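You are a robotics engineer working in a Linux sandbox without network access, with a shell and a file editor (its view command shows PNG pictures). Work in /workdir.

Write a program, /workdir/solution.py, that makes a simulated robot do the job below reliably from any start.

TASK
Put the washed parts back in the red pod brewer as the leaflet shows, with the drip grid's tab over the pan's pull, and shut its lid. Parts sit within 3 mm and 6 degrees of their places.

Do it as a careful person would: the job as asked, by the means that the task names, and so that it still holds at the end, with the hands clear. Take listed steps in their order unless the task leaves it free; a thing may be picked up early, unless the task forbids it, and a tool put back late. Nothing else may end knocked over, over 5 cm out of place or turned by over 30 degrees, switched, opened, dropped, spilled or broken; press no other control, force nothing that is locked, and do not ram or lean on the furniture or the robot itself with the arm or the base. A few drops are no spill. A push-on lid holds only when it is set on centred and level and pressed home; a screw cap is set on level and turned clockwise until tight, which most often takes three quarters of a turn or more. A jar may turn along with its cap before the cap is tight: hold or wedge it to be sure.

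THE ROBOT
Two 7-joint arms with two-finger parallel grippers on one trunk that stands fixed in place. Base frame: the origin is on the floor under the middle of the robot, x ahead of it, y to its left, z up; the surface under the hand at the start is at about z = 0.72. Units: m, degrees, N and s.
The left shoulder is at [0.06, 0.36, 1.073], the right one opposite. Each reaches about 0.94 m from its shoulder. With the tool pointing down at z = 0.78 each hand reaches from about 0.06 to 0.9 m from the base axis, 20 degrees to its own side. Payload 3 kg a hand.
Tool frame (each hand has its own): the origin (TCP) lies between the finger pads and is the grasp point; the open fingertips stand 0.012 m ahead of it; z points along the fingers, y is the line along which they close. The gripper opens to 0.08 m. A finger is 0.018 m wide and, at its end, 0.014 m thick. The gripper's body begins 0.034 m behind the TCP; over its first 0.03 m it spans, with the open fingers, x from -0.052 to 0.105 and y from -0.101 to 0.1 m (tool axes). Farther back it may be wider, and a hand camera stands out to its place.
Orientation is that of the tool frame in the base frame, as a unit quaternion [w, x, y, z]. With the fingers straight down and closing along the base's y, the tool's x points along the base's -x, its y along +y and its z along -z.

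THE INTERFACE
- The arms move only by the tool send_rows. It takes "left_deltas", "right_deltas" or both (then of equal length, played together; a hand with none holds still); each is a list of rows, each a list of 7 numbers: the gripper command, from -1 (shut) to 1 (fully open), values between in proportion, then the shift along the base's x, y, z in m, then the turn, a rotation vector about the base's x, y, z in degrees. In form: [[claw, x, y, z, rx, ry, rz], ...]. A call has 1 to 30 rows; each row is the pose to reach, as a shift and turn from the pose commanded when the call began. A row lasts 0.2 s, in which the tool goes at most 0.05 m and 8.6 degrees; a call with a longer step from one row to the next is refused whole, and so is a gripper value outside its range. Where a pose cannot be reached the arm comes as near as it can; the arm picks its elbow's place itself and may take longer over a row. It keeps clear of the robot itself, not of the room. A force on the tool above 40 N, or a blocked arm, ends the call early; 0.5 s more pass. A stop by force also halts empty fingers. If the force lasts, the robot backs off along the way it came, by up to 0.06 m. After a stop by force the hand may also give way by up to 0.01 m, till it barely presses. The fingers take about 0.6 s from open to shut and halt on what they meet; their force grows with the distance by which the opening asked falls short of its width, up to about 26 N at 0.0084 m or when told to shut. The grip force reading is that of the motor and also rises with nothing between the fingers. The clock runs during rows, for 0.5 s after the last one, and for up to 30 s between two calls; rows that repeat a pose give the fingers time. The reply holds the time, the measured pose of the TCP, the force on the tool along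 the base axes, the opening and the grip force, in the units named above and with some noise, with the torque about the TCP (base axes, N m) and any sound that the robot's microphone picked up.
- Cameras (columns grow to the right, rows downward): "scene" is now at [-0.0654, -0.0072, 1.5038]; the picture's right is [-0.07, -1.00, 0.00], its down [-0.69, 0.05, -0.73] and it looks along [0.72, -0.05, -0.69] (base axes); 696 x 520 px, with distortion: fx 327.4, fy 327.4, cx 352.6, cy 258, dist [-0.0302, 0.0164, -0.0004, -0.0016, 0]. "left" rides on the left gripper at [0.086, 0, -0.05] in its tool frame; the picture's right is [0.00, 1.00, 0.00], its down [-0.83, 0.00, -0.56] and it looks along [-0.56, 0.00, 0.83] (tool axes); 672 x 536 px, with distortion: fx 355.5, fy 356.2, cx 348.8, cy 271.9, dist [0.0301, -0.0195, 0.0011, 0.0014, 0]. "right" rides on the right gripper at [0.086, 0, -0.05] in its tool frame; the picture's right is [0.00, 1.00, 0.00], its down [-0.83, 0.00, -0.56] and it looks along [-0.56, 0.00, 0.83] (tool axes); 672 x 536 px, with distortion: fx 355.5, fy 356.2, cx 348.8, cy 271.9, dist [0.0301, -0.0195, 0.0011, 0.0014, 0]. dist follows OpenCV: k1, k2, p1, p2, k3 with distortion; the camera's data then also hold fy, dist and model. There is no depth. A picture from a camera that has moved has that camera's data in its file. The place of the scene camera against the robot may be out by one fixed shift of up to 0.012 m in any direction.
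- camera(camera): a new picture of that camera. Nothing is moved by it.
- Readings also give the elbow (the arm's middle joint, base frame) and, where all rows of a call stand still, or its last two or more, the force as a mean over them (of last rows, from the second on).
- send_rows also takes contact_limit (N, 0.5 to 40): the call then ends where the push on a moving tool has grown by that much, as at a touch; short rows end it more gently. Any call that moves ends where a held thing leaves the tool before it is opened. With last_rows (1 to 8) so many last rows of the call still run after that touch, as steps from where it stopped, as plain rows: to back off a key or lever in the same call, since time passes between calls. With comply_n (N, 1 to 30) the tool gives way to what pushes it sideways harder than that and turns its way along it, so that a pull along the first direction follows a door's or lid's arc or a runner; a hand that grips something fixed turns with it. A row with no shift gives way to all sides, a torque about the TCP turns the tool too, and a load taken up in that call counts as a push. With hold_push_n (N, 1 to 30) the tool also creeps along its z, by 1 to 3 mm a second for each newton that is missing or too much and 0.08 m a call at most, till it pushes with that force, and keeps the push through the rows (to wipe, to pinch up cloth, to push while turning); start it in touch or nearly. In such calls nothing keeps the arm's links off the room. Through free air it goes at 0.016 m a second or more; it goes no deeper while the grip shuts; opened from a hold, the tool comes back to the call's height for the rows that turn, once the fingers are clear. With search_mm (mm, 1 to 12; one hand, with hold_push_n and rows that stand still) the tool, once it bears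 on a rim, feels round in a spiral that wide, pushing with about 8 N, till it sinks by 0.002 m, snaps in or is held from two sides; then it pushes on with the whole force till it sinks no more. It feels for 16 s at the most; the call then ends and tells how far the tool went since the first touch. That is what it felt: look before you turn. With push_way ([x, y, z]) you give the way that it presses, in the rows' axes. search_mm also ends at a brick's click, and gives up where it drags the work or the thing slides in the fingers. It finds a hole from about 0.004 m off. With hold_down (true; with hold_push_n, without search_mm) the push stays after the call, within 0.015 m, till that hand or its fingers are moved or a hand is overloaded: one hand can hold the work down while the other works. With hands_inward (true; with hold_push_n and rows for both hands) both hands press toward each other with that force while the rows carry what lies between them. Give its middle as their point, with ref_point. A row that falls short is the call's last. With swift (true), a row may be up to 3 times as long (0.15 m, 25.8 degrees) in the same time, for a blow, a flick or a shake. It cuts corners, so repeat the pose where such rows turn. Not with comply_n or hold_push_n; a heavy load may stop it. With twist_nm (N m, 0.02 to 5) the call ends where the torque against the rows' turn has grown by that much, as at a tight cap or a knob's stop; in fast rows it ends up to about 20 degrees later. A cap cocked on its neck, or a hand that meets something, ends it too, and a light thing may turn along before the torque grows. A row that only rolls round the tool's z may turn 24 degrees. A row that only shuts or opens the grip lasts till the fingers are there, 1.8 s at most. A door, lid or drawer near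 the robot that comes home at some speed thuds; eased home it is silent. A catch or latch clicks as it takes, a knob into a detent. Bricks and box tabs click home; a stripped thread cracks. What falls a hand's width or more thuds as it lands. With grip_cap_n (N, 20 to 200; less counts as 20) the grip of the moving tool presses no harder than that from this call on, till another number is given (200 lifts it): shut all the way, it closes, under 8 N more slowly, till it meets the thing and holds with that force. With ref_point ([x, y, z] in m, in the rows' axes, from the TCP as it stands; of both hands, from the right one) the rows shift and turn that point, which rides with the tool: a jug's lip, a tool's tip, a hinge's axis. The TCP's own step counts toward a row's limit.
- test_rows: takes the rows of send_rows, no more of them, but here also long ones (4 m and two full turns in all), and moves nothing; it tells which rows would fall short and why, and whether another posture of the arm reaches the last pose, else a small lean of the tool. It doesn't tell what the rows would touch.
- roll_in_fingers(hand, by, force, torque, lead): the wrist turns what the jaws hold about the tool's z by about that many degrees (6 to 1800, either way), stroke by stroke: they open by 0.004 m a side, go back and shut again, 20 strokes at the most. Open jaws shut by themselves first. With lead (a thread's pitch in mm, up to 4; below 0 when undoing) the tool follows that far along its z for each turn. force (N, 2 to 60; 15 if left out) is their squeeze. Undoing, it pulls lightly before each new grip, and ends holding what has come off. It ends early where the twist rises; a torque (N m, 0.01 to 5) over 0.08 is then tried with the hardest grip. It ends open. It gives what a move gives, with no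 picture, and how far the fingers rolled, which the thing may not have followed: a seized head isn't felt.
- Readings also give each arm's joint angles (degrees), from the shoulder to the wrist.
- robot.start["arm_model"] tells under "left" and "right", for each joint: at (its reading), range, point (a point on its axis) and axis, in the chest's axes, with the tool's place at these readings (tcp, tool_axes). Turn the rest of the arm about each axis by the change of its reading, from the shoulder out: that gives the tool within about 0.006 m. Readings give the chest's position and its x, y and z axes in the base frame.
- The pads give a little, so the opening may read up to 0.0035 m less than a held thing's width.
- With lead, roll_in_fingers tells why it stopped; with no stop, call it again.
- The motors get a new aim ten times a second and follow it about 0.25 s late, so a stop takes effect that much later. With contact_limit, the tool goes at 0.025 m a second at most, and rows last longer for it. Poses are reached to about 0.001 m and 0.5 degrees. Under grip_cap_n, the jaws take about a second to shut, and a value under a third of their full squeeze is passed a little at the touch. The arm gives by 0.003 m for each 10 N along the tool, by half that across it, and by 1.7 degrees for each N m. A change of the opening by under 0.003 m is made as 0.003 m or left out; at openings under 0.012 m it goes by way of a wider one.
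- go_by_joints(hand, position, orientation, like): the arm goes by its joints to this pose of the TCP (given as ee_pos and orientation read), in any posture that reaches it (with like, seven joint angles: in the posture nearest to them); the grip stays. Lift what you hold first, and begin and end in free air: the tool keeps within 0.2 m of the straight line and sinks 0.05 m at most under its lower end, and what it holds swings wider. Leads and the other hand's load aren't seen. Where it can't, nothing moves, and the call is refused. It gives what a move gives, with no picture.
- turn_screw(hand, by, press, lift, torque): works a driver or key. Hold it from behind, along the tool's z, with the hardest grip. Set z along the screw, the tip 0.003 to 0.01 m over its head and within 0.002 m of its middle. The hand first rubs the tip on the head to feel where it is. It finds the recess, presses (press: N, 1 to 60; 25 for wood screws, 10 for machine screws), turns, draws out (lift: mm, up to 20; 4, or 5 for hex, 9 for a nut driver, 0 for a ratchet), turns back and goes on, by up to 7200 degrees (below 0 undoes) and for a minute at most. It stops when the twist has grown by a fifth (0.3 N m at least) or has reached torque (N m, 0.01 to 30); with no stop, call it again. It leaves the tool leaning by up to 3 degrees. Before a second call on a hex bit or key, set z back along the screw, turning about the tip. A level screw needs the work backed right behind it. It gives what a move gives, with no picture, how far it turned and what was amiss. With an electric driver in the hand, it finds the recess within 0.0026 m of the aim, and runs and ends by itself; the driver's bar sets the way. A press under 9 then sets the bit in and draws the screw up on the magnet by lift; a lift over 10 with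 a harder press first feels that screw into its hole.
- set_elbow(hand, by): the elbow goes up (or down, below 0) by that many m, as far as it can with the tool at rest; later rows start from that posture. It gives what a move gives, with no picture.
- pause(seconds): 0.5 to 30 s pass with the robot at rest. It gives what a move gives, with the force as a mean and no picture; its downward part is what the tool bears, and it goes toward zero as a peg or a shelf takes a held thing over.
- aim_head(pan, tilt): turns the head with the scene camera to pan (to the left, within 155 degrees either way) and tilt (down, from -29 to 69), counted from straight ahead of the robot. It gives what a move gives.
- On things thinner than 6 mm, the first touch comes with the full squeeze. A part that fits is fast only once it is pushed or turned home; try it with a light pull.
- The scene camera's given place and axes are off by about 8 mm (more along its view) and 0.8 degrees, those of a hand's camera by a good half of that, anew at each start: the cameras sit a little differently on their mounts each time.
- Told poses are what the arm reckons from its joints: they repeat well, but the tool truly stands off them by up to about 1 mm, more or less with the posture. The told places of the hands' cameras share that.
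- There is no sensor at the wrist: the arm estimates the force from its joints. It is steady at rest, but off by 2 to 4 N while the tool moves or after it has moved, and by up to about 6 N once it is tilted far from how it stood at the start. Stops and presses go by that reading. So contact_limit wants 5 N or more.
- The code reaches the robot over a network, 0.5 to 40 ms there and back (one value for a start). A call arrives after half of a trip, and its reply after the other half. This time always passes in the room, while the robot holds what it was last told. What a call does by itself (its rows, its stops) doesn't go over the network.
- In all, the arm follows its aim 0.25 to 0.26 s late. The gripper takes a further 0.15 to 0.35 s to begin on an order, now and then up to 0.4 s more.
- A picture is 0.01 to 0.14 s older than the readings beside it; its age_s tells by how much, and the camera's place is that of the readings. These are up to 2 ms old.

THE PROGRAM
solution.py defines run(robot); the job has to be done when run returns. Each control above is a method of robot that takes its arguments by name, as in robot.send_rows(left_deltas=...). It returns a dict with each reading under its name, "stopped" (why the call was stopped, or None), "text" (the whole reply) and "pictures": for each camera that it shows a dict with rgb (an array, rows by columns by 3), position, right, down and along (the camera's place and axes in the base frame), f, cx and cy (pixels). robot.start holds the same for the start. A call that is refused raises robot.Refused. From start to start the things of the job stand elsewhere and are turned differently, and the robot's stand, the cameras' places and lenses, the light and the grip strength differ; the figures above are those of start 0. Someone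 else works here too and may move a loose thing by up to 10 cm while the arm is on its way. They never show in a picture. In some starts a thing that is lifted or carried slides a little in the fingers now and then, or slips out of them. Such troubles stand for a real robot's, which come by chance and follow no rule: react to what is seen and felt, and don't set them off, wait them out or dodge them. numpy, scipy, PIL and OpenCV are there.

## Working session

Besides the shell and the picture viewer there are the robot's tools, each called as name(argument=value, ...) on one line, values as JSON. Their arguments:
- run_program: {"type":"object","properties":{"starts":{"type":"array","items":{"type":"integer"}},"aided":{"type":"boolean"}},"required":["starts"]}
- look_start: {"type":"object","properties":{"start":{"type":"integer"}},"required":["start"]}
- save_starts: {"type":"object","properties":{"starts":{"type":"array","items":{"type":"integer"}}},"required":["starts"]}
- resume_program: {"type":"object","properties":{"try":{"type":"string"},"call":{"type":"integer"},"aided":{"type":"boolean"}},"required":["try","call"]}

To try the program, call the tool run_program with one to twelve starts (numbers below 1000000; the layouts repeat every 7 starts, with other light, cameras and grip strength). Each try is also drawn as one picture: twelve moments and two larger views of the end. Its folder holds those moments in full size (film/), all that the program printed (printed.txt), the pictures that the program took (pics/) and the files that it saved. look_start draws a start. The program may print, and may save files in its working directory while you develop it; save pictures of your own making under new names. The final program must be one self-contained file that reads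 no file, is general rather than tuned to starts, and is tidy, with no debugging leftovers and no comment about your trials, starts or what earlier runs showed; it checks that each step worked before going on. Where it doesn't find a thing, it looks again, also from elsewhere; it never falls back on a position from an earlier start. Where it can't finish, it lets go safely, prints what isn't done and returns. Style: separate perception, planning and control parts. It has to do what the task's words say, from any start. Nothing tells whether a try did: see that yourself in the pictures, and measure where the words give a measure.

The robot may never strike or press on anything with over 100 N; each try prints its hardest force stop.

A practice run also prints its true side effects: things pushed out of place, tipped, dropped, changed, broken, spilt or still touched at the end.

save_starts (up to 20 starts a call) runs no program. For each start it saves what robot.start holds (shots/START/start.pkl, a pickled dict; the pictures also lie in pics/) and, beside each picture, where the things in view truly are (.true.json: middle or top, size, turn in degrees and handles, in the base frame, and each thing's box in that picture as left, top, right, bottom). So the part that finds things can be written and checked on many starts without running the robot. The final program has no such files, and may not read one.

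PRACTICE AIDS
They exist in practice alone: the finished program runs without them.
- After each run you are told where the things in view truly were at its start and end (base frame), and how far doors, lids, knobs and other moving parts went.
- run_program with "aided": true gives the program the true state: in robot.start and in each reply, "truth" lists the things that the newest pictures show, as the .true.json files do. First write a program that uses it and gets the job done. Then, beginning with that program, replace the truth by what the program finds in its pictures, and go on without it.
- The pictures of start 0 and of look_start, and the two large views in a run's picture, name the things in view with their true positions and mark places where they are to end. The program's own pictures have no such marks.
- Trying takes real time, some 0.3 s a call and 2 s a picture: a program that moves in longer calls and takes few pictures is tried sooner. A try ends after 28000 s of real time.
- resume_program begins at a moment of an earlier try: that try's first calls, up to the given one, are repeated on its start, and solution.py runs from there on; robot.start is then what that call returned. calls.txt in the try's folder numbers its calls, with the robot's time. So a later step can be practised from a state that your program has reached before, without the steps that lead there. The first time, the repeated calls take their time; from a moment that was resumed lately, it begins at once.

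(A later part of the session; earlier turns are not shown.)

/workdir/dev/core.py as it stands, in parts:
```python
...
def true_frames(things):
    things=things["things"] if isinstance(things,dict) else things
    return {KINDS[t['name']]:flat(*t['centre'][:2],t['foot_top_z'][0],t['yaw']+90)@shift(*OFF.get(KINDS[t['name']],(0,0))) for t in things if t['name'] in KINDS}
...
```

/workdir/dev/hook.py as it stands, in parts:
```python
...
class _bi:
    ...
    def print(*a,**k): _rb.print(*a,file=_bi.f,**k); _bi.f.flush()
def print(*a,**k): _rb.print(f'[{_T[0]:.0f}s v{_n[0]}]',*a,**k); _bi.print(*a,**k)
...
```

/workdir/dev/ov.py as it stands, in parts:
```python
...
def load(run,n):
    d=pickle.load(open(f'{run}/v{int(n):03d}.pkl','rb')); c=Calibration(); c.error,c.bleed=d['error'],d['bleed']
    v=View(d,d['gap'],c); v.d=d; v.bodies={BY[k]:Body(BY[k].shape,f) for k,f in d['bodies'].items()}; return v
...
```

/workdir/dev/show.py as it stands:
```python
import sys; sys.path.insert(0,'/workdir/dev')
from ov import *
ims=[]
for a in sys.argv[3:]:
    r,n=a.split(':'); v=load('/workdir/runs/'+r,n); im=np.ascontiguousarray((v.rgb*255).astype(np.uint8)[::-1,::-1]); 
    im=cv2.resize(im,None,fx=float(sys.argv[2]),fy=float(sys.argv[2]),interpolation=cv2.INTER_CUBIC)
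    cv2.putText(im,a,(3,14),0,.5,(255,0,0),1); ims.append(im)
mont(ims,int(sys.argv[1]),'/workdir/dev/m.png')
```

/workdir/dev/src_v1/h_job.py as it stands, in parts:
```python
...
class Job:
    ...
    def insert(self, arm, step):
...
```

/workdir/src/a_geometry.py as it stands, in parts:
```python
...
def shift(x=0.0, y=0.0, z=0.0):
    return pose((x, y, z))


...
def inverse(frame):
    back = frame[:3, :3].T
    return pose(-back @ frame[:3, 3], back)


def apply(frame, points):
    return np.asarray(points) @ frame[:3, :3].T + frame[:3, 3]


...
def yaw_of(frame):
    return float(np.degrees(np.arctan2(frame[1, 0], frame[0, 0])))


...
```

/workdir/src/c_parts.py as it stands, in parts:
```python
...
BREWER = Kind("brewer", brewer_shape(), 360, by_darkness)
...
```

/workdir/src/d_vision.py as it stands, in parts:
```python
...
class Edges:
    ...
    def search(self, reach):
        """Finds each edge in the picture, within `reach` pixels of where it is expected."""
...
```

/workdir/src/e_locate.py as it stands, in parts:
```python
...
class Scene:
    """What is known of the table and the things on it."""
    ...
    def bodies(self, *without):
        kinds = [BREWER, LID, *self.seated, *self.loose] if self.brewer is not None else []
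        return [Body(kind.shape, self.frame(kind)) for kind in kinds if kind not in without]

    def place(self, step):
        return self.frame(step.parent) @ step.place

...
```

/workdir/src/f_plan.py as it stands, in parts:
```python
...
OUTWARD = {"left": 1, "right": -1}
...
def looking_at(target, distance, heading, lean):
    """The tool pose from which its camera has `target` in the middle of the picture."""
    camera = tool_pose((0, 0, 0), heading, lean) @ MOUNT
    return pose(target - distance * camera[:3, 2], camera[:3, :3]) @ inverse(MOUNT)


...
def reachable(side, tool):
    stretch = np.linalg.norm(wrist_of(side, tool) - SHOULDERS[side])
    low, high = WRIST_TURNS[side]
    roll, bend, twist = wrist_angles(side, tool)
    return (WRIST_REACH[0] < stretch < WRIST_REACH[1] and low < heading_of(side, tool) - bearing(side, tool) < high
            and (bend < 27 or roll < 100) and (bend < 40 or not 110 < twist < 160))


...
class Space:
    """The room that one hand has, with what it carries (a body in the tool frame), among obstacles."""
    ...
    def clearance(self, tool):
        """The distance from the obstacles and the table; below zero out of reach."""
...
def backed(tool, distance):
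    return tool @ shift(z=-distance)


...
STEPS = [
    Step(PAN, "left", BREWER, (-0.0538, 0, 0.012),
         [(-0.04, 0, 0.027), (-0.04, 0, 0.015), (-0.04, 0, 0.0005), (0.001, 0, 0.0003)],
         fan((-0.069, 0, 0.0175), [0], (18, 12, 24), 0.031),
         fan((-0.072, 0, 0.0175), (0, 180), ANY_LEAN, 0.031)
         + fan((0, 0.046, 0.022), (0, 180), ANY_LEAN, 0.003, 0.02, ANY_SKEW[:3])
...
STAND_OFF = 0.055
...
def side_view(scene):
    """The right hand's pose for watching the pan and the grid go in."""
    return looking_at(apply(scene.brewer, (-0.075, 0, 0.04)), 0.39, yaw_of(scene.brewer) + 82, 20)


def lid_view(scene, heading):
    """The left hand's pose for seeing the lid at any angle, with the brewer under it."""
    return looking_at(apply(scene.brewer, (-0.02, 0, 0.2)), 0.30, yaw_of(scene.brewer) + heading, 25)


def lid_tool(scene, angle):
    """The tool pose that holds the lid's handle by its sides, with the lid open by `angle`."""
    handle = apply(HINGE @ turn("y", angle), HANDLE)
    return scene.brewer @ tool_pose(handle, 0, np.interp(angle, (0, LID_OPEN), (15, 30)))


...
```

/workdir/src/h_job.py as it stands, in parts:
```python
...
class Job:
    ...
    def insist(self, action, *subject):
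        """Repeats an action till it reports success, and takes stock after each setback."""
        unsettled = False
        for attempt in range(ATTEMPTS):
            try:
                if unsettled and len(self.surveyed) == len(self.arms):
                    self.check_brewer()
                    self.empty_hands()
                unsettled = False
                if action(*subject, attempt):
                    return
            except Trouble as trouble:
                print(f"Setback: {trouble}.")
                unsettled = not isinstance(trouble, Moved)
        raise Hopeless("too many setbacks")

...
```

```bash
cd /workdir; cat > dev/t13.py <<'E'
import sys; sys.path.insert(0,'/workdir/dev')
from t1 import *
def layout(n):
    T=true_frames(json.load(open(glob.glob(f'/workdir/shots/{n}/pics/*scene.true.json')[0])))
    for f in glob.glob(f'/workdir/shots/{n}/pics/*.true.json'): T.update(true_frames(json.load(open(f))))
    S=Scene(); S.brewer=T.pop(BREWER); S.loose=T; return S
if __name__=='__main__':
  for n in range(7):
    S=layout(n); B=S.brewer.copy(); print('layout',n,B[:3,3].round(3),round(yaw_of(B),1))
    for dx,dy in [(0,0),(.1,0),(.07,.07),(.07,-.07),(0,.1),(0,-.1),(-.07,.07),(-.07,-.07),(-.1,0)]:
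        S=Scene(); S.brewer=shift(dx,dy)@B; bad=[]
        def chk(name,side,tool,gap=.08):
            c=Space(side,gap,S.bodies(),S.table).clearance(tool)
            if c<0.001: bad.append(f'{name}:{c:.3f}')
        for side in OUTWARD:
            for i,(d,h,l) in enumerate(((0.33, -80, 8), (0.30, -45, 28), (0.33, 0, 12), (0.40, -25, -8))):
                chk(f'sv{side[0]}{i}',side,looking_at(apply(S.brewer,(0,0,.11)),d,yaw_of(S.brewer)+h*OUTWARD[side],l))
        chk('side','right',side_view(S))
        for st in STEPS:
            for k,o in enumerate(st.way):
                t=S.place(st)@shift(z=.002)@o@st.grips[0].tool
                chk(f'{st.kind.name[-4:]}{k}',st.side,t,st.grips[0].width)
            chk(f'{st.kind.name[-4:]}B',st.side,backed(t,STAND_OFF),st.grips[0].width)
            S.seated[st.kind]=inverse(S.brewer)@S.place(st)
        for h in (-75,-55,-90): chk(f'lidv{h}','left',lid_view(S,h),.06)
        for a in (105,80,55,30,0):
            if not reachable('left',lid_tool(S,a)): bad.append(f'lid{a}')
        print('  ',dx,dy,bad)
E
python3 dev/t13.py
```

```text
layout 0 [ 0.7  -0.01  0.72] 15.0
   0 0 []
   0.1 0 ['svl3:-1.000', 'svr0:-1.000', 'svr3:-1.000', 'tankB:-1.000', 'lter0:-1.000', 'lter1:-1.000', 'lter2:-1.000', 'lter3:-1.000', 'lterB:-1.000', 'over0:-1.000', 'over1:-1.000', 'over2:-1.000', 'overB:-1.000', 'lid105']
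   0.07 0.07 ['svr3:-1.000', 'lter0:-1.000', 'lter1:-1.000', 'lter2:-1.000', 'lter3:-1.000', 'lterB:-1.000', 'over0:-1.000', 'over1:-1.000', 'over2:-1.000', 'overB:-1.000']
   0.07 -0.07 ['svl3:-1.000', 'lter0:-1.000', 'lter1:-1.000', 'lter2:-1.000', 'lter3:-1.000', 'lterB:-1.000', 'over0:-1.000', 'over1:-1.000', 'over2:-1.000', 'overB:-1.000', 'lid105']
   0 0.1 ['lter0:-1.000', 'lter1:-1.000']
   0 -0.1 []
   -0.07 0.07 []
   -0.07 -0.07 []
   -0.1 0 []
layout 1 [0.73 0.01 0.72] -6.0
   0 0 []
   0.1 0 ['svl0:-1.000', 'svl3:-1.000', 'svr3:-1.000', 'lter0:-1.000', 'lter1:-1.000', 'lter2:-1.000', 'lter3:-1.000', 'lterB:-1.000', 'over0:-1.000', 'over1:-1.000', 'over2:-1.000', 'overB:-1.000', 'lidv-90:-1.000', 'lid105']
   0.07 0.07 ['svr3:-1.000', 'lter0:-1.000', 'lter1:-1.000', 'lter2:-1.000', 'lter3:-1.000', 'lterB:-1.000', 'over0:-1.000', 'over1:-1.000', 'over2:-1.000', 'overB:-1.000']
   0.07 -0.07 ['svl3:-1.000', 'lter0:-1.000', 'lid105']
   0 0.1 ['svr3:-1.000']
   0 -0.1 []
   -0.07 0.07 []
   -0.07 -0.07 []
   -0.1 0 []
layout 2 [ 0.69 -0.04  0.72] -12.0
   0 0 []
   0.1 0 ['svl3:-1.000']
   0.07 0.07 []
   0.07 -0.07 ['svl3:-1.000', 'lid105']
   0 0.1 []
   0 -0.1 []
   -0.07 0.07 []
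   -0.07 -0.07 []
   -0.1 0 []
layout 3 [ 0.7  -0.05  0.72] -8.0
   0 0 []
   0.1 0 ['svl3:-1.000', 'lid105']
   0.07 0.07 []
   0.07 -0.07 ['svl3:-1.000', 'lid105']
   0 0.1 []
   0 -0.1 ['svl3:-1.000']
   -0.07 0.07 []
   -0.07 -0.07 []
   -0.1 0 []
layout 4 [ 0.71 -0.    0.72] 12.0
   0 0 []
   0.1 0 ['svl3:-1.000', 'svr3:-1.000', 'lter0:-1.000', 'lter1:-1.000', 'lter2:-1.000', 'lter3:-1.000', 'lterB:-1.000', 'over0:-1.000', 'over1:-1.000', 'over2:-1.000', 'overB:-1.000', 'lid105']
   0.07 0.07 ['svr3:-1.000', 'lter0:-1.000', 'lter1:-1.000', 'lter2:-1.000', 'lter3:-1.000', 'lterB:-1.000', 'over0:-1.000', 'over1:-1.000', 'over2:-1.000', 'overB:-1.000']
   0.07 -0.07 ['svl3:-1.000', 'lter0:-1.000', 'lter1:-1.000', 'lter2:-1.000', 'lterB:-1.000', 'over0:-1.000', 'over1:-1.000', 'over2:-1.000', 'overB:-1.000', 'lid105']
   0 0.1 ['lter0:-1.000', 'lter1:-1.000']
   0 -0.1 []
   -0.07 0.07 []
   -0.07 -0.07 []
   -0.1 0 []
layout 5 [ 0.69 -0.01  0.72] 16.0
   0 0 []
   0.1 0 ['svl3:-1.000', 'svr3:-1.000', 'lter0:-1.000', 'lter1:-1.000', 'lter2:-1.000', 'lter3:-1.000', 'lterB:-1.000', 'over0:-1.000', 'over1:-1.000', 'over2:-1.000', 'overB:-1.000']
   0.07 0.07 ['svr3:-1.000', 'lter0:-1.000', 'lter1:-1.000', 'lter2:-1.000', 'lter3:-1.000', 'lterB:-1.000', 'over0:-1.000', 'over1:-1.000', 'over2:-1.000', 'overB:-1.000']
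   0.07 -0.07 ['svl3:-1.000', 'lter0:-1.000', 'lter1:-1.000', 'lterB:-1.000', 'over0:-1.000', 'overB:-1.000', 'lid105']
   0 0.1 ['lter0:-1.000', 'lter1:-1.000']
   0 -0.1 []
   -0.07 0.07 []
   -0.07 -0.07 []
   -0.1 0 []
layout 6 [ 0.67 -0.03  0.72] 19.0
   0 0 []
   0.1 0 ['svl3:-1.000', 'lter0:-1.000', 'lter1:-1.000', 'lter2:-1.000', 'lter3:-1.000', 'lterB:-1.000', 'over0:-1.000', 'over1:-1.000', 'over2:-1.000', 'overB:-1.000']
   0.07 0.07 ['lter0:-1.000', 'lter1:-1.000', 'lter2:-1.000', 'lter3:-1.000', 'lterB:-1.000', 'over0:-1.000', 'over1:-1.000', 'over2:-1.000', 'overB:-1.000']
   0.07 -0.07 ['svl3:-1.000', 'lter0:-1.000', 'lid105']
   0 0.1 []
   0 -0.1 []
   -0.07 0.07 []
   -0.07 -0.07 []
   -0.1 0 []
```

```bash
cd /workdir; for r in runs/01[4-9]* runs/02*; do f=$r/log.txt; [ -f $f ] || f=$r/printed.txt; echo "$r: $(grep -h -o -E 'Setback: [^.]*' $f | sort | uniq -c | sed 's/Setback: //; s/  */ /g' | tr '\n' ';')"; done; ls runs/023_start40; tail -30 runs/023_start40/printed.txt
```

```text
runs/014_start0: 
runs/015_start0: 
runs/016_start0: 
runs/017_start2: 
runs/017_start3: 
runs/017_start4: 
runs/017_start5: 
runs/018_start10:  2 the drip grid has been moved; 2 the water filter slipped out of the fingers;
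runs/018_start11: 
runs/018_start12: 
runs/018_start13:  1 the fingers met something at the water tank;
runs/018_start14: 
runs/018_start15:  1 the drip pan slipped out of the fingers; 9 the left arm fell short; 1 the pictures of the brewer do not agree; 1 the water tank does not go in;
runs/018_start2:  1 the fingers met something at the drip pan; 1 the pictures of the brewer do not agree;
runs/018_start4: 
runs/018_start6: 
runs/018_start7:  1 the pod holder slipped out of the fingers;
runs/018_start8:  9 the water tank is no longer where it was;
runs/018_start9:  1 the drip grid slipped out of the fingers; 1 the fingers met something at the drip pan; 1 the pod holder slipped out of the fingers;
runs/020_start9:  1 the left arm stopped: stopped in row 3 (left hand): the held thing left the tool; the commanded pose is now the measured one; 2 the pod holder slipped out of the fingers;
runs/021_start10:  2 the water filter slipped out of the fingers;
runs/022_start15:  1 the water filter slipped out of the fingers; 1 the water tank does not go in;
runs/022_start20:  3 the drip grid has been moved;
runs/022_start21: 
runs/022_start22: 
runs/022_start23:  1 the pictures of the brewer do not agree;
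runs/022_start24: 
runs/022_start25:  1 the tank cover has been moved;
runs/022_start26:  1 the water filter slipped out of the fingers;
runs/022_start27: 
runs/022_start28:  1 the drip grid slipped out of the fingers; 1 the water filter slipped out of the fingers;
runs/022_start29: 
runs/022_start8:  2 the pod holder does not go in; 1 the water tank does not go in;
runs/023_start30: 
runs/023_start31: 
runs/023_start32:  1 the drip pan has been moved; 3 the right arm fell short; 1 the right arm stopped: stopped in row 3 (right hand): the force on the tool passed its limit at 43 N (the readings are from after the stop); the commanded pose is now the measured one; 1 the water tank has been moved;
runs/023_start33: 
runs/023_start34:  1 the drip grid slipped out of the fingers;
runs/023_start35:  1 the tank cover slipped out of the fingers;
runs/023_start36: 
runs/023_start37: 
runs/023_start38:  1 the drip pan has been moved; 3 the fingers met something at the tank cover;
runs/023_start39:  4 no hand can get at the pod holder; 2 the drip pan slipped out of the fingers; 1 the pod holder slipped out of the fingers; 1 the tank cover slipped out of the fingers;
runs/023_start40:  1 the pictures of the brewer do not agree; 13 the right arm has no free way;
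runs/023_start8: 
calls.txt
film
film.png
joints.txt
log.txt
pics
printed.txt
solution.py
v001.pkl
v002.pkl
v003.pkl
v004.pkl
v005.pkl
v006.pkl
v007.pkl
v008.pkl
v009.pkl
v010.pkl
v011.pkl
v012.pkl
v013.pkl
v014.pkl
v015.pkl
v016.pkl
v017.pkl
v018.pkl
v019.pkl
v020.pkl
v021.pkl
v022.pkl
v023.pkl
v024.pkl
v025.pkl
v026.pkl
v027.pkl
v028.pkl
v029.pkl
v030.pkl
v031.pkl
v032.pkl
v033.pkl
v034.pkl
v035.pkl
v036.pkl
v037.pkl
v038.pkl
v039.pkl
v040.pkl
v041.pkl
v042.pkl
v043.pkl
v044.pkl
v045.pkl
v046.pkl
v047.pkl
v048.pkl
v049.pkl
v050.pkl
v051.pkl
v052.pkl
v053.pkl
v054.pkl
v055.pkl
v056.pkl
v057.pkl
[24s v5] Setback: the pictures of the brewer do not agree.
[47s v9] Setback: the right arm has no free way.
[75s v13] Setback: the right arm has no free way.
[105s v17] Setback: the right arm has no free way.
[134s v21] Setback: the right arm has no free way.
[162s v25] Setback: the right arm has no free way.
[189s v29] Setback: the right arm has no free way.
[224s v33] Setback: the right arm has no free way.
[252s v37] Setback: the right arm has no free way.
[280s v41] Setback: the right arm has no free way.
[307s v45] Setback: the right arm has no free way.
[336s v49] Setback: the right arm has no free way.
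[370s v53] Setback: the right arm has no free way.
[399s v57] Setback: the right arm has no free way.
[399s v57] Stopping, since too many setbacks. Not done: the drip pan is not in, the drip grid is not in, the water tank is not in, the water filter is not in, the tank cover is not in, the pod holder is not in, the lid is not shut.
```

```bash
cd /workdir; for r in runs/018_start15 runs/018_start2 runs/022_start23; do f=$r/log.txt; [ -f $f ] || f=$r/printed.txt; echo == $r; grep -E 'find brewer|calib' $f | cut -c1-200| head -5; done; python3 - <<'E'
import pickle,glob
d=pickle.load(open('/workdir/runs/023_start40/v001.pkl','rb')); print({k:(v['centre']) for k,v in d['truth'].items()})
for n in (2,3):
  d=pickle.load(open(f'/workdir/runs/023_start40/v00{n}.pkl','rb')); print({k:(v['centre']) for k,v in d['truth'].items()})
E
head -c 1500 runs/023_start40/calls.txt
```

```text
== runs/018_start15
[v1 t=7] find brewer 0.78 (0.7274,0.0092,0.7189) yaw -5.7 tilt 0 2.2s
[v2 t=14] [v3 t=17] [v4 t=21] [v5 t=24] calib False [0.23, 0.21, 0.01, 0.0, 0.03] [ 4.3   0.39 -7.03  0.12 -1.16  1.38] 0.36
[v6 t=33] find brewer 0.72 (0.6560,-0.0098,0.7198) yaw -4.1 tilt 0 1.4s
[v7 t=38] [v8 t=41] [v9 t=45] [v10 t=48] calib True [0.75, 0.91, 0.88, 0.97, 0.98] [ 0.85  3.26 -2.73  0.04 -0.15  0.29] 0.18
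[v11 t=61] [v12 t=66] [v13 t=69] [v14 t=73] [v15 t=76] calib True [0.95, 0.95, 0.91, 0.94, 0.99] [-2.99  3.28 -5.81 -0.19  0.07 -0.24] 0.25
== runs/018_start2
[v1 t=8] find brewer 0.70 (0.6829,-0.0362,0.7208) yaw -11.6 tilt 0 1.9s
[v2 t=15] [v3 t=18] [v4 t=22] [v5 t=25] calib False [0.13, 0.01, 0.04, 0.07, 0.04] [ 0.3   3.75  1.93 -0.2  -0.04  0.42] 0.23
[v6 t=33] find brewer 0.70 (0.7426,-0.0509,0.7209) yaw -13.3 tilt 0 2.0s
[v7 t=39] [v8 t=42] [v9 t=46] [v10 t=49] calib True [0.98, 0.88, 0.86, 0.96, 0.99] [ 0.82  0.56  6.63 -0.13 -0.08  0.62] 0.25
[v11 t=61] [v12 t=66] [v13 t=70] [v14 t=74] [v15 t=77] calib True [0.83, 0.92, 0.93, 0.92, 0.99] [-1.04 -0.15  7.27  0.02  0.28 -0.43] 0.42
== runs/022_start23
[v1 t=8] find brewer 0.69 (0.6881,-0.0411,0.7192) yaw -11.4 tilt 0 2.2s
[v2 t=15] [v3 t=19] [v4 t=22] [v5 t=25] calib False [0.43, 0.43, 0.02, 0.01, 0.0] [ 2.46 -3.01 -7.94  0.03 -0.77  1.07] 0.23
[v6 t=34] find brewer 0.85 (0.7438,-0.0681,0.7188) yaw -14.0 tilt 0 1.6s
[v7 t=39] [v8 t=42] [v9 t=46] [v10 t=49] calib True [0.87, 0.9, 0.87, 0.96, 0.97] [ 1.61 -0.23 -5.28  0.05  0.   -0.01] 0.24
[v11 t=62] [v12 t=68] [v13 t=71] [v14 t=75] [v15 t=78] calib True [0.82, 0.93, 0.92, 0.96, 0.91] [ 0.7  -0.53  5.52 -0.25 -0.06 -0.23] 0.26
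{'red pod brewer': [0.704, -0.041, 0.833], 'pod holder': [0.632, 0.13, 0.752], 'slim water tank': [0.868, -0.406, 0.8], 'water filter': [0.666, -0.281, 0.793], 'tank cover': [0.775, -0.283, 0.733], 'black drip pan': [0.648, 0.262, 0.733], 'drip grid': [0.83, 0.17, 0.73], 'red pod brewer lid': [0.723, 0.002, 0.992]}
{'red pod brewer': [0.704, -0.041, 0.833], 'pod holder': [0.632, 0.13, 0.752], 'slim water tank': [0.868, -0.406, 0.8], 'water filter': [0.666, -0.281, 0.793], 'tank cover': [0.775, -0.283, 0.733], 'black drip pan': [0.648, 0.262, 0.733], 'drip grid': [0.83, 0.17, 0.73], 'red pod brewer lid': [0.723, 0.002, 0.992]}
{'red pod brewer': [0.794, -0.005, 0.833], 'pod holder': [0.632, 0.13, 0.752], 'slim water tank': [0.868, -0.406, 0.8], 'water filter': [0.666, -0.281, 0.793], 'tank cover': [0.775, -0.283, 0.733], 'black drip pan': [0.648, 0.262, 0.733], 'drip grid': [0.83, 0.17, 0.73], 'red pod brewer lid': [0.815, 0.037, 0.992]}
1 3.5 s send_rows
2 4.8 s send_rows
3 6.4 s send_rows
4 6.4 s camera
5 14.4 s send_rows
6 14.4 s camera
7 17.6 s send_rows
8 17.6 s camera
9 21.3 s send_rows
10 21.3 s camera
11 24.3 s send_rows
12 24.3 s camera
13 26.6 s send_rows
14 28.2 s send_rows
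15 29.5 s send_rows
16 33.1 s send_rows
17 33.1 s camera
18 39.8 s send_rows
19 39.8 s camera
20 43.1 s send_rows
21 43.1 s camera
22 46.7 s send_rows
23 46.7 s camera
24 54.4 s send_rows
25 56.0 s send_rows
26 57.6 s send_rows
27 58.9 s send_rows
28 61.9 s send_rows
29 61.9 s camera
30 68.5 s send_rows
31 68.5 s camera
32 71.8 s send_rows
33 71.8 s camera
34 75.4 s send_rows
35 75.4 s camera
36 83.4 s send_rows
37 84.9 s send_rows
38 86.5 s send_rows
39 87.8 s send_rows
40 90.4 s send_rows
41 90.4 s camera
42 98.2 s send_rows
43 98.2 s camera
44 101.5 s send_rows
45 101.5 s camera
46 105.1 s send_rows
47 105.1 s camera
48 111.9 s send_rows
49 113.4 s send_rows
50 115.0 s send_rows
51 116.3 s send_rows
52 119.4 s send_rows
53 119.4 s camera
54 126.8 s send_rows
55 126.8 s camera
56 130.1 s send_rows
57 130.1 s camera
58 133.7 s send_rows
59 133.7 s camera
60 140.5 s send_rows
61 142.0 s send_rows
62 143.6 s send_rows
63 144.9 s send_rows
64 148.9 s send_rows
65 148.9 s camera
66 155.3 s send_rows
67 155.3 s camera
68 158.5 s send_rows
69 158.5 s camera
70 162.1 s send_rows
71 162.1 s camera
72 168.5 s send_rows
73 170.0 s send_rows
74 171.6 s send_rows
75 172.9 s send_rows
76 175.9 s send_rows
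77 175.9 s camera
78 182.0 s send_r
```

```bash
cd /workdir; awk '/PLAN water tank/,/PLAN water filter/' runs/023_start32/log.txt | cut -c1-260 | head -70; python3 - <<'E'
import re,glob,collections,numpy as np
D=collections.defaultdict(list)
for f in glob.glob('/workdir/runs/02[23]_*/log.txt'):
    k=None
    for l in open(f):
        m=re.match(r'PLAN .*: \(\'([^\']*)',l)
        if m: k=m.group(1)
        m=re.search(r'held ([\d.]+)',l)
        if m: D[k].append(float(m.group(1)))
for k,v in D.items(): print(k,len(v),np.sort(v)[:14],np.median(v))
E
```

```text
PLAN water tank at (0.8298,-0.4338,0.7200) yaw 8.3 tilt 0: ('water tank', 'right', 'w 0.003 heading 98 lean 15 stop', None) 1.6s
UNWIND left
[v31 t=179] find water tank 0.85 (0.8335,-0.4362,0.7199) yaw 10.4 tilt 0 1.0s
find water tank 0.00 (0.6890,-0.5673,0.7468) yaw 171.0 tilt 90 0.9s
find water tank 0.00 (0.7806,-0.5007,0.7719) yaw 171.0 tilt 90 0.8s
follow water tank True 0.85 [ 3.3 -2.9 -0.1  2.1]
[v32 t=184] follow water tank True 0.95 [ 0.   0.1 -0.1  0.2]
  feel False [1.3 0.  1. ] short [ 0.1 -0.1  0.3]
  gap 0.0031 23.9
TRY water tank
[v33 t=196] (brewer 0.36 [0. 0. 0.]) held 0.07 hold [ 1.  -0.  -0.3 -0.1  0.2  0. ] at [-0.3 -1.6 29.4 -0.  -0.  -0.3] ERR [-3.8 13.8 13.8] tilt 0.0/3
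<<short right 8 mm 0.4 deg goal (0.7155,-0.0955,0.8962) yaw -78.4 tilt 165 heading 102 stretch 0.611 [8.4, 38.1, 13.2, 90.5, 8.7, 50.2, -88.5] >>
<<short right 8 mm 0.5 deg goal (0.7155,-0.0955,0.8962) yaw -78.4 tilt 165 heading 102 stretch 0.611 [8.2, 38.3, 13.4, 90.4, 8.9, 50.1, -88.9] >>
<<short right 5 mm 0.5 deg goal (0.7155,-0.0955,0.8962) yaw -78.4 tilt 165 heading 102 stretch 0.611 [8.2, 38.9, 13.4, 89.9, 8.8, 50.4, -89.0] >>
Setback: the right arm fell short.
[v34 t=204] track True 0.78 (0.7080,-0.0042,0.7202) yaw 12.0 tilt 0
<<short right 21 mm 1.1 deg goal (0.5106,-0.2023,0.8992) yaw -79.1 tilt 165 heading 101 stretch 0.385 [-3.6, 8.1, 19.7, 142.0, 24.6, 31.8, -105.5] >>
[v35 t=213] (brewer 0.00 [0. 0. 0.]) held 0.00 hold [ 1.  -0.  -0.3 -0.1  0.2  0. ] at [-118.8 -278.1    8.4    0.4   -0.3  -11.7] ERR [ -0.1 -37.6  17.2] tilt 0.4/15
<<short right 9 mm 0.7 deg goal (0.6576,-0.3831,0.8780) yaw -90.0 tilt 165 heading 90 stretch 0.514 [-11.9, 24.0, 6.9, 115.4, 18.1, 43.0, -109.0] >>
<<short right 6 mm 0.5 deg goal (0.6576,-0.3831,0.8780) yaw -90.0 tilt 165 heading 90 stretch 0.514 [-11.8, 24.4, 6.9, 115.2, 17.9, 43.0, -108.7] >>
<<short right 5 mm 0.3 deg goal (0.6576,-0.3831,0.8780) yaw -90.0 tilt 165 heading 90 stretch 0.514 [-12.1, 24.6, 7.2, 114.9, 18.2, 43.5, -109.2] >>
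Setback: the right arm fell short.
[v36 t=218] track True 0.83 (0.7082,-0.0043,0.7203) yaw 12.0 tilt 0
[v37 t=220] (brewer 0.00 [0. 0. 0.]) held 0.01 hold [ 1.  -0.  -0.3 -0.1  0.2  0. ] at [-119.6 -278.2    4.2    0.1    0.1  -12.1] ERR [ -2.  -37.4  12.2] tilt 0.0/16
<<stop 221.7 stopped in row 3 (right hand): the force on the tool passed its limit at 43 N (the readings are from after the at [0.66, -0.384, 0.883] >>
Setback: the right arm stopped: stopped in row 3 (right hand): the force on the tool passed its limit at 43 N (the readings are from after the stop); the commanded pose is now the measured one.
[v38 t=224] track True 0.83 (0.7080,-0.0043,0.7203) yaw 12.0 tilt 0
[v39 t=225] (brewer 0.00 [0. 0. 0.]) held 0.03 hold [ 1.  -0.  -0.3 -0.1  0.2  0. ] at [-120.7 -277.7    5.6    0.2    0.3  -12.2] ERR [ -1.3 -37.2  13.7] tilt 0.0/16
<<short right 5 mm 0.6 deg goal (0.6576,-0.3832,0.8780) yaw -90.0 tilt 165 heading 90 stretch 0.514 [-12.5, 24.5, 7.5, 115.0, 18.5, 43.7, -109.6] >>
<<short right 5 mm 0.4 deg goal (0.6576,-0.3832,0.8780) yaw -90.0 tilt 165 heading 90 stretch 0.514 [-12.3, 24.4, 7.4, 115.2, 18.3, 43.2, -109.3] >>
<<short right 5 mm 0.7 deg goal (0.6576,-0.3832,0.8780) yaw -90.0 tilt 165 heading 90 stretch 0.514 [-12.4, 24.3, 7.5, 115.5, 18.5, 42.7, -109.4] >>
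Setback: the right arm fell short.
[v40 t=230] track True 0.84 (0.7081,-0.0042,0.7203) yaw 12.0 tilt 0
[v41 t=232] (brewer 0.00 [0. 0. 0.]) held 0.00 hold [ 1.  -0.  -0.3 -0.1  0.2  0. ] at [-120.9 -280.3    3.7   -0.4    0.4  -12.4] ERR [ -1.7 -37.9  12. ] tilt 0.6/16
<<short right 4 mm 0.6 deg goal (0.6577,-0.3832,0.8780) yaw -90.0 tilt 165 heading 90 stretch 0.515 [-11.9, 24.5, 7.0, 115.2, 17.4, 43.0, -108.3] >>
  feel True [ 0.1 -0.3  4.5] short [ 0.4 -0.4 12.1]

PLAN water tank at (0.7081,-0.3842,0.7200) yaw 0.0 tilt 0: ('water tank', 'right', 'w 0.003 heading 90 lean 15 stop', None) 1.6s
[v42 t=246] find water tank 0.76 (0.7084,-0.3246,0.7201) yaw 0.8 tilt 0 0.8s
find water tank 0.00 (0.5636,-0.5154,0.7468) yaw 171.0 tilt 90 0.6s
find water tank 0.00 (0.6553,-0.4488,0.7719) yaw 171.0 tilt 90 0.6s
follow water tank True 0.76 [ 0.2 59.6  0.1  0.8]
Setback: the water tank has been moved.

PLAN water tank at (0.7084,-0.3246,0.7201) yaw 0.8 tilt 0: ('water tank', 'right', 'w 0.003 heading 91 lean 15 stop', None) 1.3s
[v43 t=252] follow water tank True 0.92 [ 0.2  0.9 -0.2 -0.1]
[v44 t=254] follow water tank True 0.93 [-0.2 -0.  -0.2 -0. ]
  feel False [0.5 0.1 1.1] short [ 0.  -0.1 -0.1]
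  gap 0.0031 23.8
TRY water tank
[v45 t=269] (brewer 0.67 [-1.9  2.4 -0.6]) held 0.92 hold [-1.4  0.2  0.6 -0.1  0.4 -0.1] at [ 1.  -1.9 29.9 -0.1  0.2  0.1] ERR [-2.2  1.3 -0. ] tilt 0.0/0
[v46 t=270] (brewer 0.61 [-0.1  0.1 -0.2]) held 0.93 hold [-1.3  0.2  0.5 -0.1  0.4 -0.2] at [-0.3 -0.4 18.7 -0.1  0.1  0.1] ERR [-1.8  0.6 -0.4] tilt 0.0/0
  feel False [ 1.3 -0.1  1.9] short [1.  0.9 0.7]
[v47 t=272] (brewer 0.59 [0.1 0.  0.2]) held 0.93 hold [-1.3  0.2  0.5 -0.1  0.4 -0.2] at [ 0.1  0.1 -0.4 -0.2 -0.   0.1] ERR [-1.6  1.2 -0.4] tilt 0.0/0
[v48 t=276] (brewer 0.97 [-0.1  0.1 -0.2]) placed water tank 0.83 [ 0.2 -1.  -0.5 -0.6 -0.   0.1] ERR [-1.4  0.8 -0.8] tilt 0.7/0
placed water tank 0.74 [ 0.1 -0.1 -0.1 -0.  -0.   0.2] ERR [-1.5  0.7 -0.4] tilt 0.1/0

PLAN water filter at (0.7158,-0.2133,0.7199) yaw 0.2 tilt 0: ('water filter', 'right', 'w 0.02 heading 45 lean 15 stop', None) 2.0s
pod holder 150 [0.   0.   0.13 0.47 0.48 0.49 0.53 0.53 0.55 0.57 0.59 0.61 0.63 0.64] 0.86
drip pan 107 [0.62 0.71 0.71 0.75 0.78 0.8  0.8  0.81 0.81 0.81 0.82 0.82 0.82 0.83] 0.92
drip grid 139 [0.86 0.87 0.89 0.89 0.89 0.89 0.9  0.9  0.9  0.9  0.9  0.9  0.9  0.9 ] 0.94
water tank 182 [0.   0.   0.01 0.03 0.07 0.2  0.2  0.21 0.29 0.33 0.4  0.48 0.5  0.58] 0.87
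water filter 101 [0. 0. 0. 0. 0. 0. 0. 0. 0. 0. 0. 0. 0. 0.] 0.88
tank cover 88 [0.   0.02 0.02 0.02 0.06 0.06 0.07 0.07 0.1  0.1  0.14 0.17 0.17 0.18] 0.705
```

```bash
cd /workdir; python3 - <<'E'
import re,glob,collections,numpy as np
D=collections.defaultdict(list)
for f in sorted(glob.glob('/workdir/runs/02[23]_*/log.txt')):
    k=None; first=False
    for l in open(f):
        m=re.match(r'PLAN .*: \(\'([^\']*)',l)
        if m: k=m.group(1); D[k].append([f.split('/')[3]])
        m=re.search(r'held ([\d.]+)',l)
        if m: D[k][-1].append(float(m.group(1)))
for k in ('water filter','tank cover','pod holder','water tank'):
    print(k)
    for r in D[k]:
        if len(r)>1 and min(r[1:3])<0.65: print('  ',r[:14])
E
python3 dev/show.py 3 1 023_start32:33 023_start32:35 023_start32:45
```

```text
water filter
tank cover
   ['022_start20', 0.73, 0.62, 0.66]
   ['022_start21', 0.02, 0.02, 0.02]
   ['022_start24', 0.18, 0.06, 0.07, 0.1, 0.06, 0.07, 0.73]
   ['022_start25', 0.0]
   ['022_start27', 0.65, 0.62, 0.61]
   ['023_start31', 0.1, 0.65, 0.68, 0.14]
   ['023_start34', 0.69, 0.58, 0.62, 0.28]
   ['023_start35', 0.68, 0.56, 0.69]
   ['023_start38', 0.17, 0.66, 0.17]
   ['023_start39', 0.71, 0.64, 0.65]
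pod holder
   ['022_start8', 0.13]
water tank
   ['022_start15', 0.2, 0.2, 0.71, 0.29, 0.33, 0.4, 0.48, 0.85, 0.7, 0.58, 0.71, 0.66, 0.74]
   ['023_start32', 0.07, 0.0, 0.01, 0.03, 0.0]
   ['023_start35', 0.21, 0.67, 0.65, 0.5]
```

View /workdir/dev/m.png

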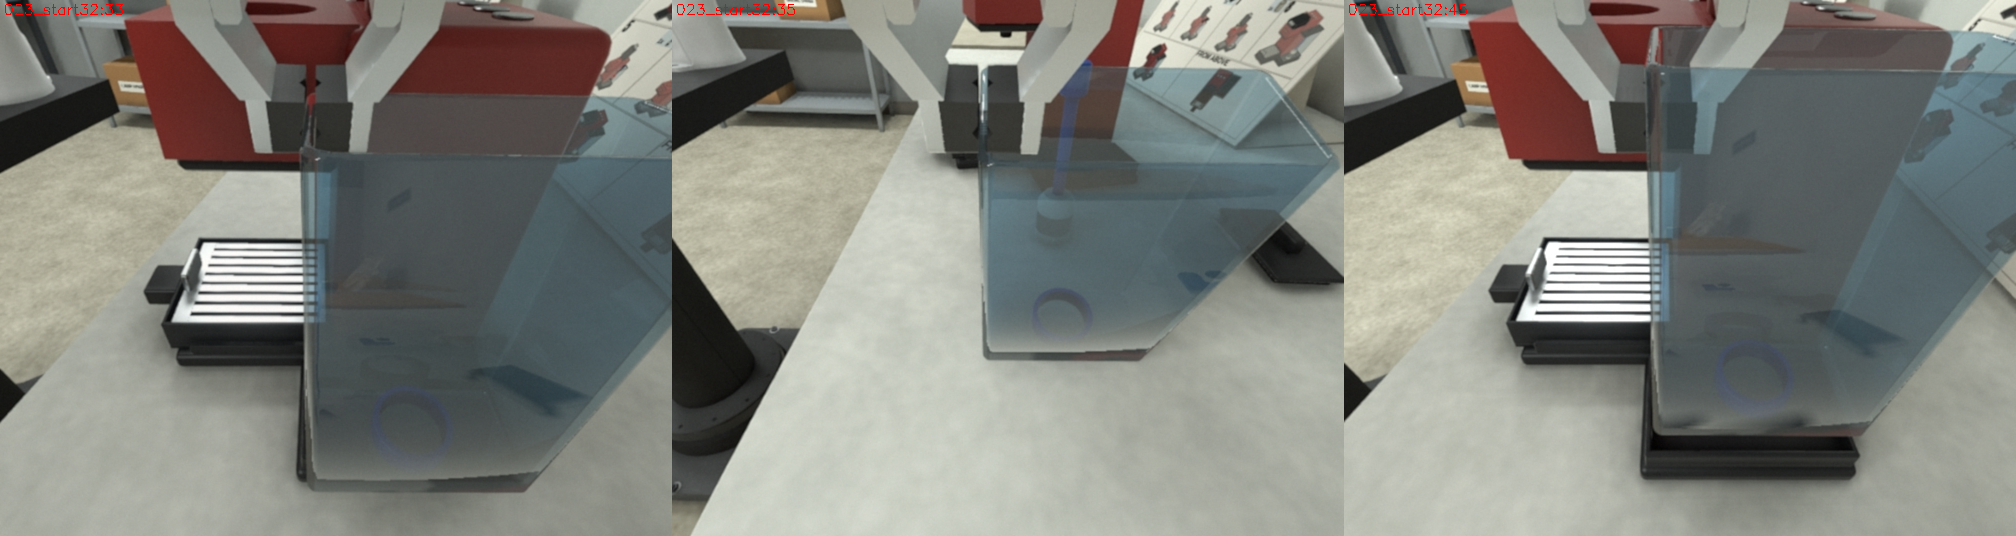

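```bash
cd /workdir; for r in 022_start21 022_start24 022_start25 023_start31 023_start38 023_start34; do echo == $r; awk '/PLAN tank cover/,/PLAN pod holder/' runs/$r/log.txt | grep -E 'held|feel|placed|TRY|Setback|gap' | cut -c1-230 | tail -12; done; cat dev/t6.py
```

```text
== 022_start21
  feel False [ 1.8 -0.9 -1.4] short [ 0.1 -0.  -0.1]
  gap 0.0495 29.4
[v50 t=315] (brewer 0.73 [-0.3  0.3 -0.2]) held 0.02 hold [ 0.1  0.  -0.2 -0.1  0.  -0.4] at [-0.6  0.9 21.7 -0.1  0.2  0.1] ERR [-0.8  1.5 -2.8] tilt 0.0/0
[v51 t=317] (brewer 0.66 [ 0.2 -0.3  0.1]) held 0.02 hold [ 0.1  0.  -0.2 -0.1  0.  -0.4] at [-0.2  0.4 12.2 -0.1  0.2  0.1] ERR [-1.2  0.9 -3.2] tilt 0.0/0
  feel False [ 1.6 -2.1 -2.1] short [ 1.2 -0.9  1.8]
[v52 t=319] (brewer 0.71 [-0.1  0.1 -0.1]) held 0.02 hold [ 0.1  0.  -0.2 -0.1  0.  -0.4] at [ 0.3 -0.1 -0.9 -0.1  0.2  0.1] ERR [-0.7  1.6 -2.4] tilt 0.0/0
  feel True [ 1.3 -0.1  0.8] short [ 0.3 -0.5  3.1]
[v53 t=342] (brewer 0.99 [0.2 0.1 0.2]) placed tank cover 0.88 [-0.2 -1.7  0.4  0.1  0.1  0.1] ERR [-0.6 -1.1  0.1] tilt 0.2/0
placed tank cover 0.9 [-0.2 -1.4  0.   0.  -0.   0. ] ERR [-0.7 -0.7 -0.3] tilt 0.2/0
== 022_start24
[v43 t=259] (brewer 0.21 [0. 0. 0.]) held 0.18 hold [ 0.  -0.  -0.5  0.  -0.   0.1] at [-0.7 -0.3 23.4  0.   0.1  0.1] ERR [-1.7 -0.9 -0.8] tilt 0.0/0
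[v44 t=261] (brewer 0.18 [0. 0. 0.]) held 0.06 hold [ 0.  -0.  -0.5  0.  -0.   0.1] at [-0.5 -0.6 12.4  0.   0.1  0.1] ERR [-1.6 -0.3 -0.7] tilt 0.0/0
[v45 t=263] (brewer 0.17 [0. 0. 0.]) held 0.07 hold [ 0.  -0.  -0.5  0.  -0.   0.1] at [ 0.4  0.5 11.2  0.   0.1  0.1] ERR [-1.6 -0.3 -0.9] tilt 0.0/0
  feel True [ 1.  -1.3 -1.3] short [2.2 0.4 7.4]
[v46 t=265] (brewer 0.19 [0. 0. 0.]) held 0.10 hold [ 0.  -0.  -0.5  0.  -0.   0.1] at [ 1.1  0.2  6.2  0.2 -0.3  0.1] ERR [-1.1 -0.7 -1. ] tilt 0.2/0
[v47 t=267] (brewer 0.17 [0. 0. 0.]) held 0.06 hold [ 0.  -0.  -0.5  0.  -0.   0.1] at [-0.6  0.5 11.6 -0.3  0.2  0.1] ERR [-1.5 -0.1 -0.6] tilt 0.4/0
[v48 t=269] (brewer 0.18 [0. 0. 0.]) held 0.07 hold [ 0.  -0.  -0.5  0.  -0.   0.1] at [ 0.5  0.2 11.4 -0.3  0.2  0.1] ERR [-1.5 -0.6 -0.8] tilt 0.4/0
  feel False [ 1.2 -1.8  0.4] short [1.3 0.  1.6]
[v49 t=271] (brewer 0.16 [0. 0. 0.]) held 0.73 hold [-0.3 -0.1 -1.1  0.1 -0.3  0.1] at [ 0.4 -0.5  0.7  0.4  0.  -0. ] ERR [-1.7 -0.4 -0.5] tilt 0.0/0
  feel False [1.  1.3 4.9] short [-0.2  0.1  2.6]
[v50 t=288] (brewer 0.75 [-0.5 -0.2 -0.3]) placed tank cover 0.95 [ 1.   0.5  0.3  0.   0.  -0.3] ERR [-1.5  0.5 -0.1] tilt 0.2/0
placed tank cover 0.96 [ 1.   0.7  0.1  0.   0.  -0.3] ERR [-1.5  0.6 -0.3] tilt 0.1/0
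== 022_start25
  feel False [2.6 4.4 3. ] short [ 0.4 -0.1  1. ]
Setback: the tank cover has been moved.
  feel False [0.8 0.9 1.3] short [ 0.1 -0.2 -0.4]
  gap 0.0492 24.8
[v54 t=311] (brewer 0.56 [0.  0.2 0.2]) held 0.66 hold [-0.2 -0.2  4.7  0.4  0.  -0.1] at [ 1.   0.4 18.   0.  -0.2  0.1] ERR [ 1.1 -0.4 -0.1] tilt 0.0/0
[v55 t=313] (brewer 0.67 [0.2 0.  0. ]) held 0.72 hold [-0.2 -0.2  4.7  0.4  0.  -0.1] at [ 0.4 -0.7 12.1  0.1 -0.2  0.1] ERR [ 0.8 -0.4 -0.9] tilt 0.0/0
[v56 t=315] (brewer 0.62 [ 0.1 -0.2  0. ]) held 0.72 hold [-0.2 -0.2  4.7  0.4  0.  -0.1] at [-0.2  0.4 12.1  0.1 -0.1  0.1] ERR [ 1.1 -0.5 -0.8] tilt 0.0/0
  feel False [1.9 1.6 2.7] short [-0.9  0.7  0.9]
[v57 t=317] (brewer 0.67 [-0.   0.1 -0.2]) held 0.79 hold [-0.2 -0.2  4.7  0.4  0.  -0.1] at [ 0.2 -0.2 -0.   0.2 -0.1  0. ] ERR [ 1.5 -1.  -0.1] tilt 0.0/0
  feel True [0.9 1.5 0.7] short [-0.1  0.3  2.8]
[v58 t=335] (brewer 0.93 [-0.2  0.3 -0.3]) placed tank cover 0.88 [ 0.1 -1.   0.3  0.1  0.1  0. ] ERR [ 1.7 -0.7 -0.3] tilt 0.2/0
placed tank cover 0.89 [ 0.1 -0.8  0.   0.  -0.  -0. ] ERR [ 1.6 -0.5 -0.5] tilt 0.0/0
== 023_start31
  feel False [-1.5 -0.2 -0.4] short [ 0.1  0.2 -0.1]
  gap 0.0493 32.9
TRY tank cover
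[v44 t=264] (brewer 0.20 [0. 0. 0.]) held 0.10 hold [-0.   0.  -0.1  0.4  0.1  0. ] at [-1.4 -0.8 23.8 -0.2 -0.  -0.2] ERR [-0.7 -1.2  0.1] tilt 0.0/0
[v45 t=266] (brewer 0.17 [0. 0. 0.]) held 0.65 hold [-1.6 -0.   0.2  0.4 -0.1 -0. ] at [-0.   1.6 12.8  0.  -0.  -0.2] ERR [-1.  -0.1  1.1] tilt 0.0/0
[v46 t=268] (brewer 0.18 [0. 0. 0.]) held 0.68 hold [-1.6 -0.   0.2  0.4 -0.1 -0. ] at [ 0.1 -0.3 12.8  0.1 -0.1 -0.3] ERR [-0.1 -0.   1.1] tilt 0.0/0
  feel False [-1.8  1.4  3.3] short [1.4 0.  1.3]
[v47 t=271] (brewer 0.20 [0. 0. 0.]) held 0.14 hold [-1.6 -0.   0.2  0.4 -0.1 -0. ] at [0.4 0.1 0.1 0.  0.  0.2] ERR [-0.6  0.4  1.4] tilt 0.0/0
  feel False [-2.5 -0.8  5.8] short [ 0.4 -0.5  2. ]
[v48 t=288] (brewer 0.94 [-0.3  0.3 -0.5]) placed tank cover 0.93 [ 0.3 -0.5  0.4  0.2  0.1  0.3] ERR [-1.1  0.1  1.1] tilt 0.3/0
placed tank cover 0.93 [ 0.3 -0.2  0.1  0.   0.   0.1] ERR [-1.   0.4  0.8] tilt 0.2/0
== 023_start38
  feel True [ 0.6 -0.4 -0.8] short [-5.8 -2.6 19.2]
Setback: the fingers met something at the tank cover.
  feel False [ 1.5 -0.7 -0.8] short [-0.1  0.6  0.1]
  gap 0.0492 43.7
TRY tank cover
[v51 t=315] (brewer 0.20 [0. 0. 0.]) held 0.17 hold [ 0.1  0.   0.1 -0.3  0.1 -0.4] at [ 0.8 -1.  23.6 -0.2 -0.2  0.1] ERR [ 1.   1.9 -0.1] tilt 0.3/0
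[v52 t=317] (brewer 0.21 [0. 0. 0.]) held 0.66 hold [ 0.  -0.1 -0.4 -0.3  0.1 -0.4] at [-0.1  0.  12.4 -0.2 -0.3  0.1] ERR [1.4 1.  0.7] tilt 0.0/0
  feel False [1.4 2.3 2.5] short [-0.1  0.1  2. ]
[v53 t=320] (brewer 0.22 [0. 0. 0.]) held 0.17 hold [ 0.  -0.1 -0.4 -0.3  0.1 -0.4] at [0.5 0.  1.1 0.1 0.1 0.1] ERR [1.  0.9 1.4] tilt 0.0/0
  feel True [ 0.7 -1.5 -0.4] short [ 0.4 -0.1  2.8]
[v54 t=337] (brewer 0.93 [0.5 0.8 0.2]) placed tank cover 0.92 [ 0.2 -0.7  0.4  0.3  0.3  0.2] ERR [1.4 0.9 0.8] tilt 0.6/0
placed tank cover 0.93 [ 0.1 -0.4  0.1  0.   0.  -0. ] ERR [1.4 1.2 0.5] tilt 0.4/0
== 023_start34
  feel False [ 0.5 -0.3  0.2] short [ 0.2 -0.2  0.4]
  gap 0.0492 33.1
TRY tank cover
[v48 t=331] (brewer 0.29 [0. 0. 0.]) held 0.69 hold [-0.9 -0.2  0.1 -0.1 -0.3 -0.3] at [-0.6  1.7 25.4  0.5 -0.2  0.1] ERR [-0.8  1.5  0.1] tilt 0.4/0
[v49 t=333] (brewer 0.15 [0. 0. 0.]) held 0.58 hold [-0.9 -0.2  0.1 -0.1 -0.3 -0.3] at [ 0.6 -0.5 11.1  0.  -0.   0. ] ERR [ 0.   1.  -0.2] tilt 0.0/0
[v50 t=335] (brewer 0.20 [0. 0. 0.]) held 0.62 hold [-0.9 -0.2  0.1 -0.1 -0.3 -0.3] at [-0.6  0.2 12.1  0.  -0.   0. ] ERR [-0.3  1.2 -0.2] tilt 0.0/0
  feel False [-1.  -0.5  2.9] short [0.5 0.1 1.8]
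[v51 t=338] (brewer 0.11 [0. 0. 0.]) held 0.28 hold [-0.9 -0.2  0.1 -0.1 -0.3 -0.3] at [ 0.4  0.4  0.7  0.1 -0.   0.1] ERR [-0.3  1.8  0.4] tilt 0.0/0
  feel False [-1.5  0.3  2.4] short [0.1 0.3 2.7]
[v52 t=356] (brewer 0.68 [ 0.4 -0.1 -0.1]) placed tank cover 0.86 [-0.2  0.1  0.3  0.   0.1  0. ] ERR [ 0.6  1.4 -0. ] tilt 0.1/0
placed tank cover 0.84 [-0.2  0.3  0.1  0.   0.  -0.1] ERR [ 0.6  1.6 -0.3] tilt 0.1/0
import sys; sys.path.insert(0,'/workdir/dev')
from t1 import *
def err(v,kind,f):
    t=[t for n,t in v.d['truth'].items() if n.endswith(kind.name)]
    return np.round((apply(f,kind.middle)-t[0]['centre'])*1e3,1) if t else None
SL=spread((0.0015,0.0003,0.0015),(0.15,0.8,0.4))
for run in sys.argv[1:]:
    prev=None; cnt=0
    for f in sorted(glob.glob(run+'/v*.pkl')):
        n=int(f[-7:-4]); v=load(run,n); name=v.d['load']
        if not name: prev=None; continue
        kind=BY[name]
        if prev!=name: gr=inverse(v.tool)@v.bodies[kind].frame; cnt=0
        prev=name; cnt+=1
        if cnt>5: continue
        sc=[b for k,b in v.bodies.items() if k is not kind]
        q,fr=fitted([v],kind,v.tool@gr,AS_GRIPPED,sc,v.tool); t=time.process_time()
        q2,fr2=best_of(fitted([v],kind,v.tool@shift(z=d)@gr,SL,sc,v.tool) for d in np.arange(0.002,0.0161,0.002)); t=time.process_time()-t
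        d=(to_twist(inverse(v.tool)@fr2@inverse(fr)@v.tool)*F).round(1)[[0,2,4]]
        if q2>q+0.03 and (abs(d[1])>1.2 or q2>q+.12): print(run[-8:],n,name[:12].ljust(12),'%.2f'%q,err(v,kind,fr),'| %.2f'%q2,err(v,kind,fr2),d,'%.1fs'%t,flush=True)
```

```bash
cd /workdir; cat dev/ov.py | head -80; cat dev/show.py
```

```text
"""python3 dev/ov.py RUN cols scale half kind1,kind2 n1 n2 ... : overlays of the state saved with the NEXT view's bodies if suffix +"""
import sys; sys.path.insert(0,'/workdir/dev')
from core import *
BY={k.name:k for k in (BREWER,PAN,GRID,TANK,FILTER,COVER,HOLDER,LID)}
def load(run,n):
    d=pickle.load(open(f'{run}/v{int(n):03d}.pkl','rb')); c=Calibration(); c.error,c.bleed=d['error'],d['bleed']
    v=View(d,d['gap'],c); v.d=d; v.bodies={BY[k]:Body(BY[k].shape,f) for k,f in d['bodies'].items()}; return v
F=np.array([1e3]*3+[57.296]*3)
np.set_printoptions(suppress=True,linewidth=200,precision=2)
def crop(v,es,sc=2,g=.7,pad=25):
    im=draw(v,es,sc,g,0); P=(np.array(v.rgb.shape[1::-1])-1-np.vstack([e.pixel for e in es]))*sc
    if not len(P): return im[::2,::2].copy()
    x0,y0=np.maximum(P.min(0)-pad*sc,0).astype(int); x1,y1=(P.max(0)+pad*sc).astype(int)
    return im[y0:y1,x0:x1].copy()
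def over(run,n,kind,sc=2,g=.7,frame=None,pad=25):
    v=load(run,n); b=v.bodies[kind] if frame is None else Body(kind.shape,frame)
    e=Edges(v,b,[x for k,x in v.bodies.items() if k is not kind]).search(2.5)
    im=crop(v,[e],sc,g,pad); cv2.putText(im,f'{n} {kind.name}',(3,14),0,.5,(255,0,0),1); return im
import sys; sys.path.insert(0,'/workdir/dev')
from ov import *
ims=[]
for a in sys.argv[3:]:
    r,n=a.split(':'); v=load('/workdir/runs/'+r,n); im=np.ascontiguousarray((v.rgb*255).astype(np.uint8)[::-1,::-1]); 
    im=cv2.resize(im,None,fx=float(sys.argv[2]),fy=float(sys.argv[2]),interpolation=cv2.INTER_CUBIC)
    cv2.putText(im,a,(3,14),0,.5,(255,0,0),1); ims.append(im)
mont(ims,int(sys.argv[1]),'/workdir/dev/m.png')
```

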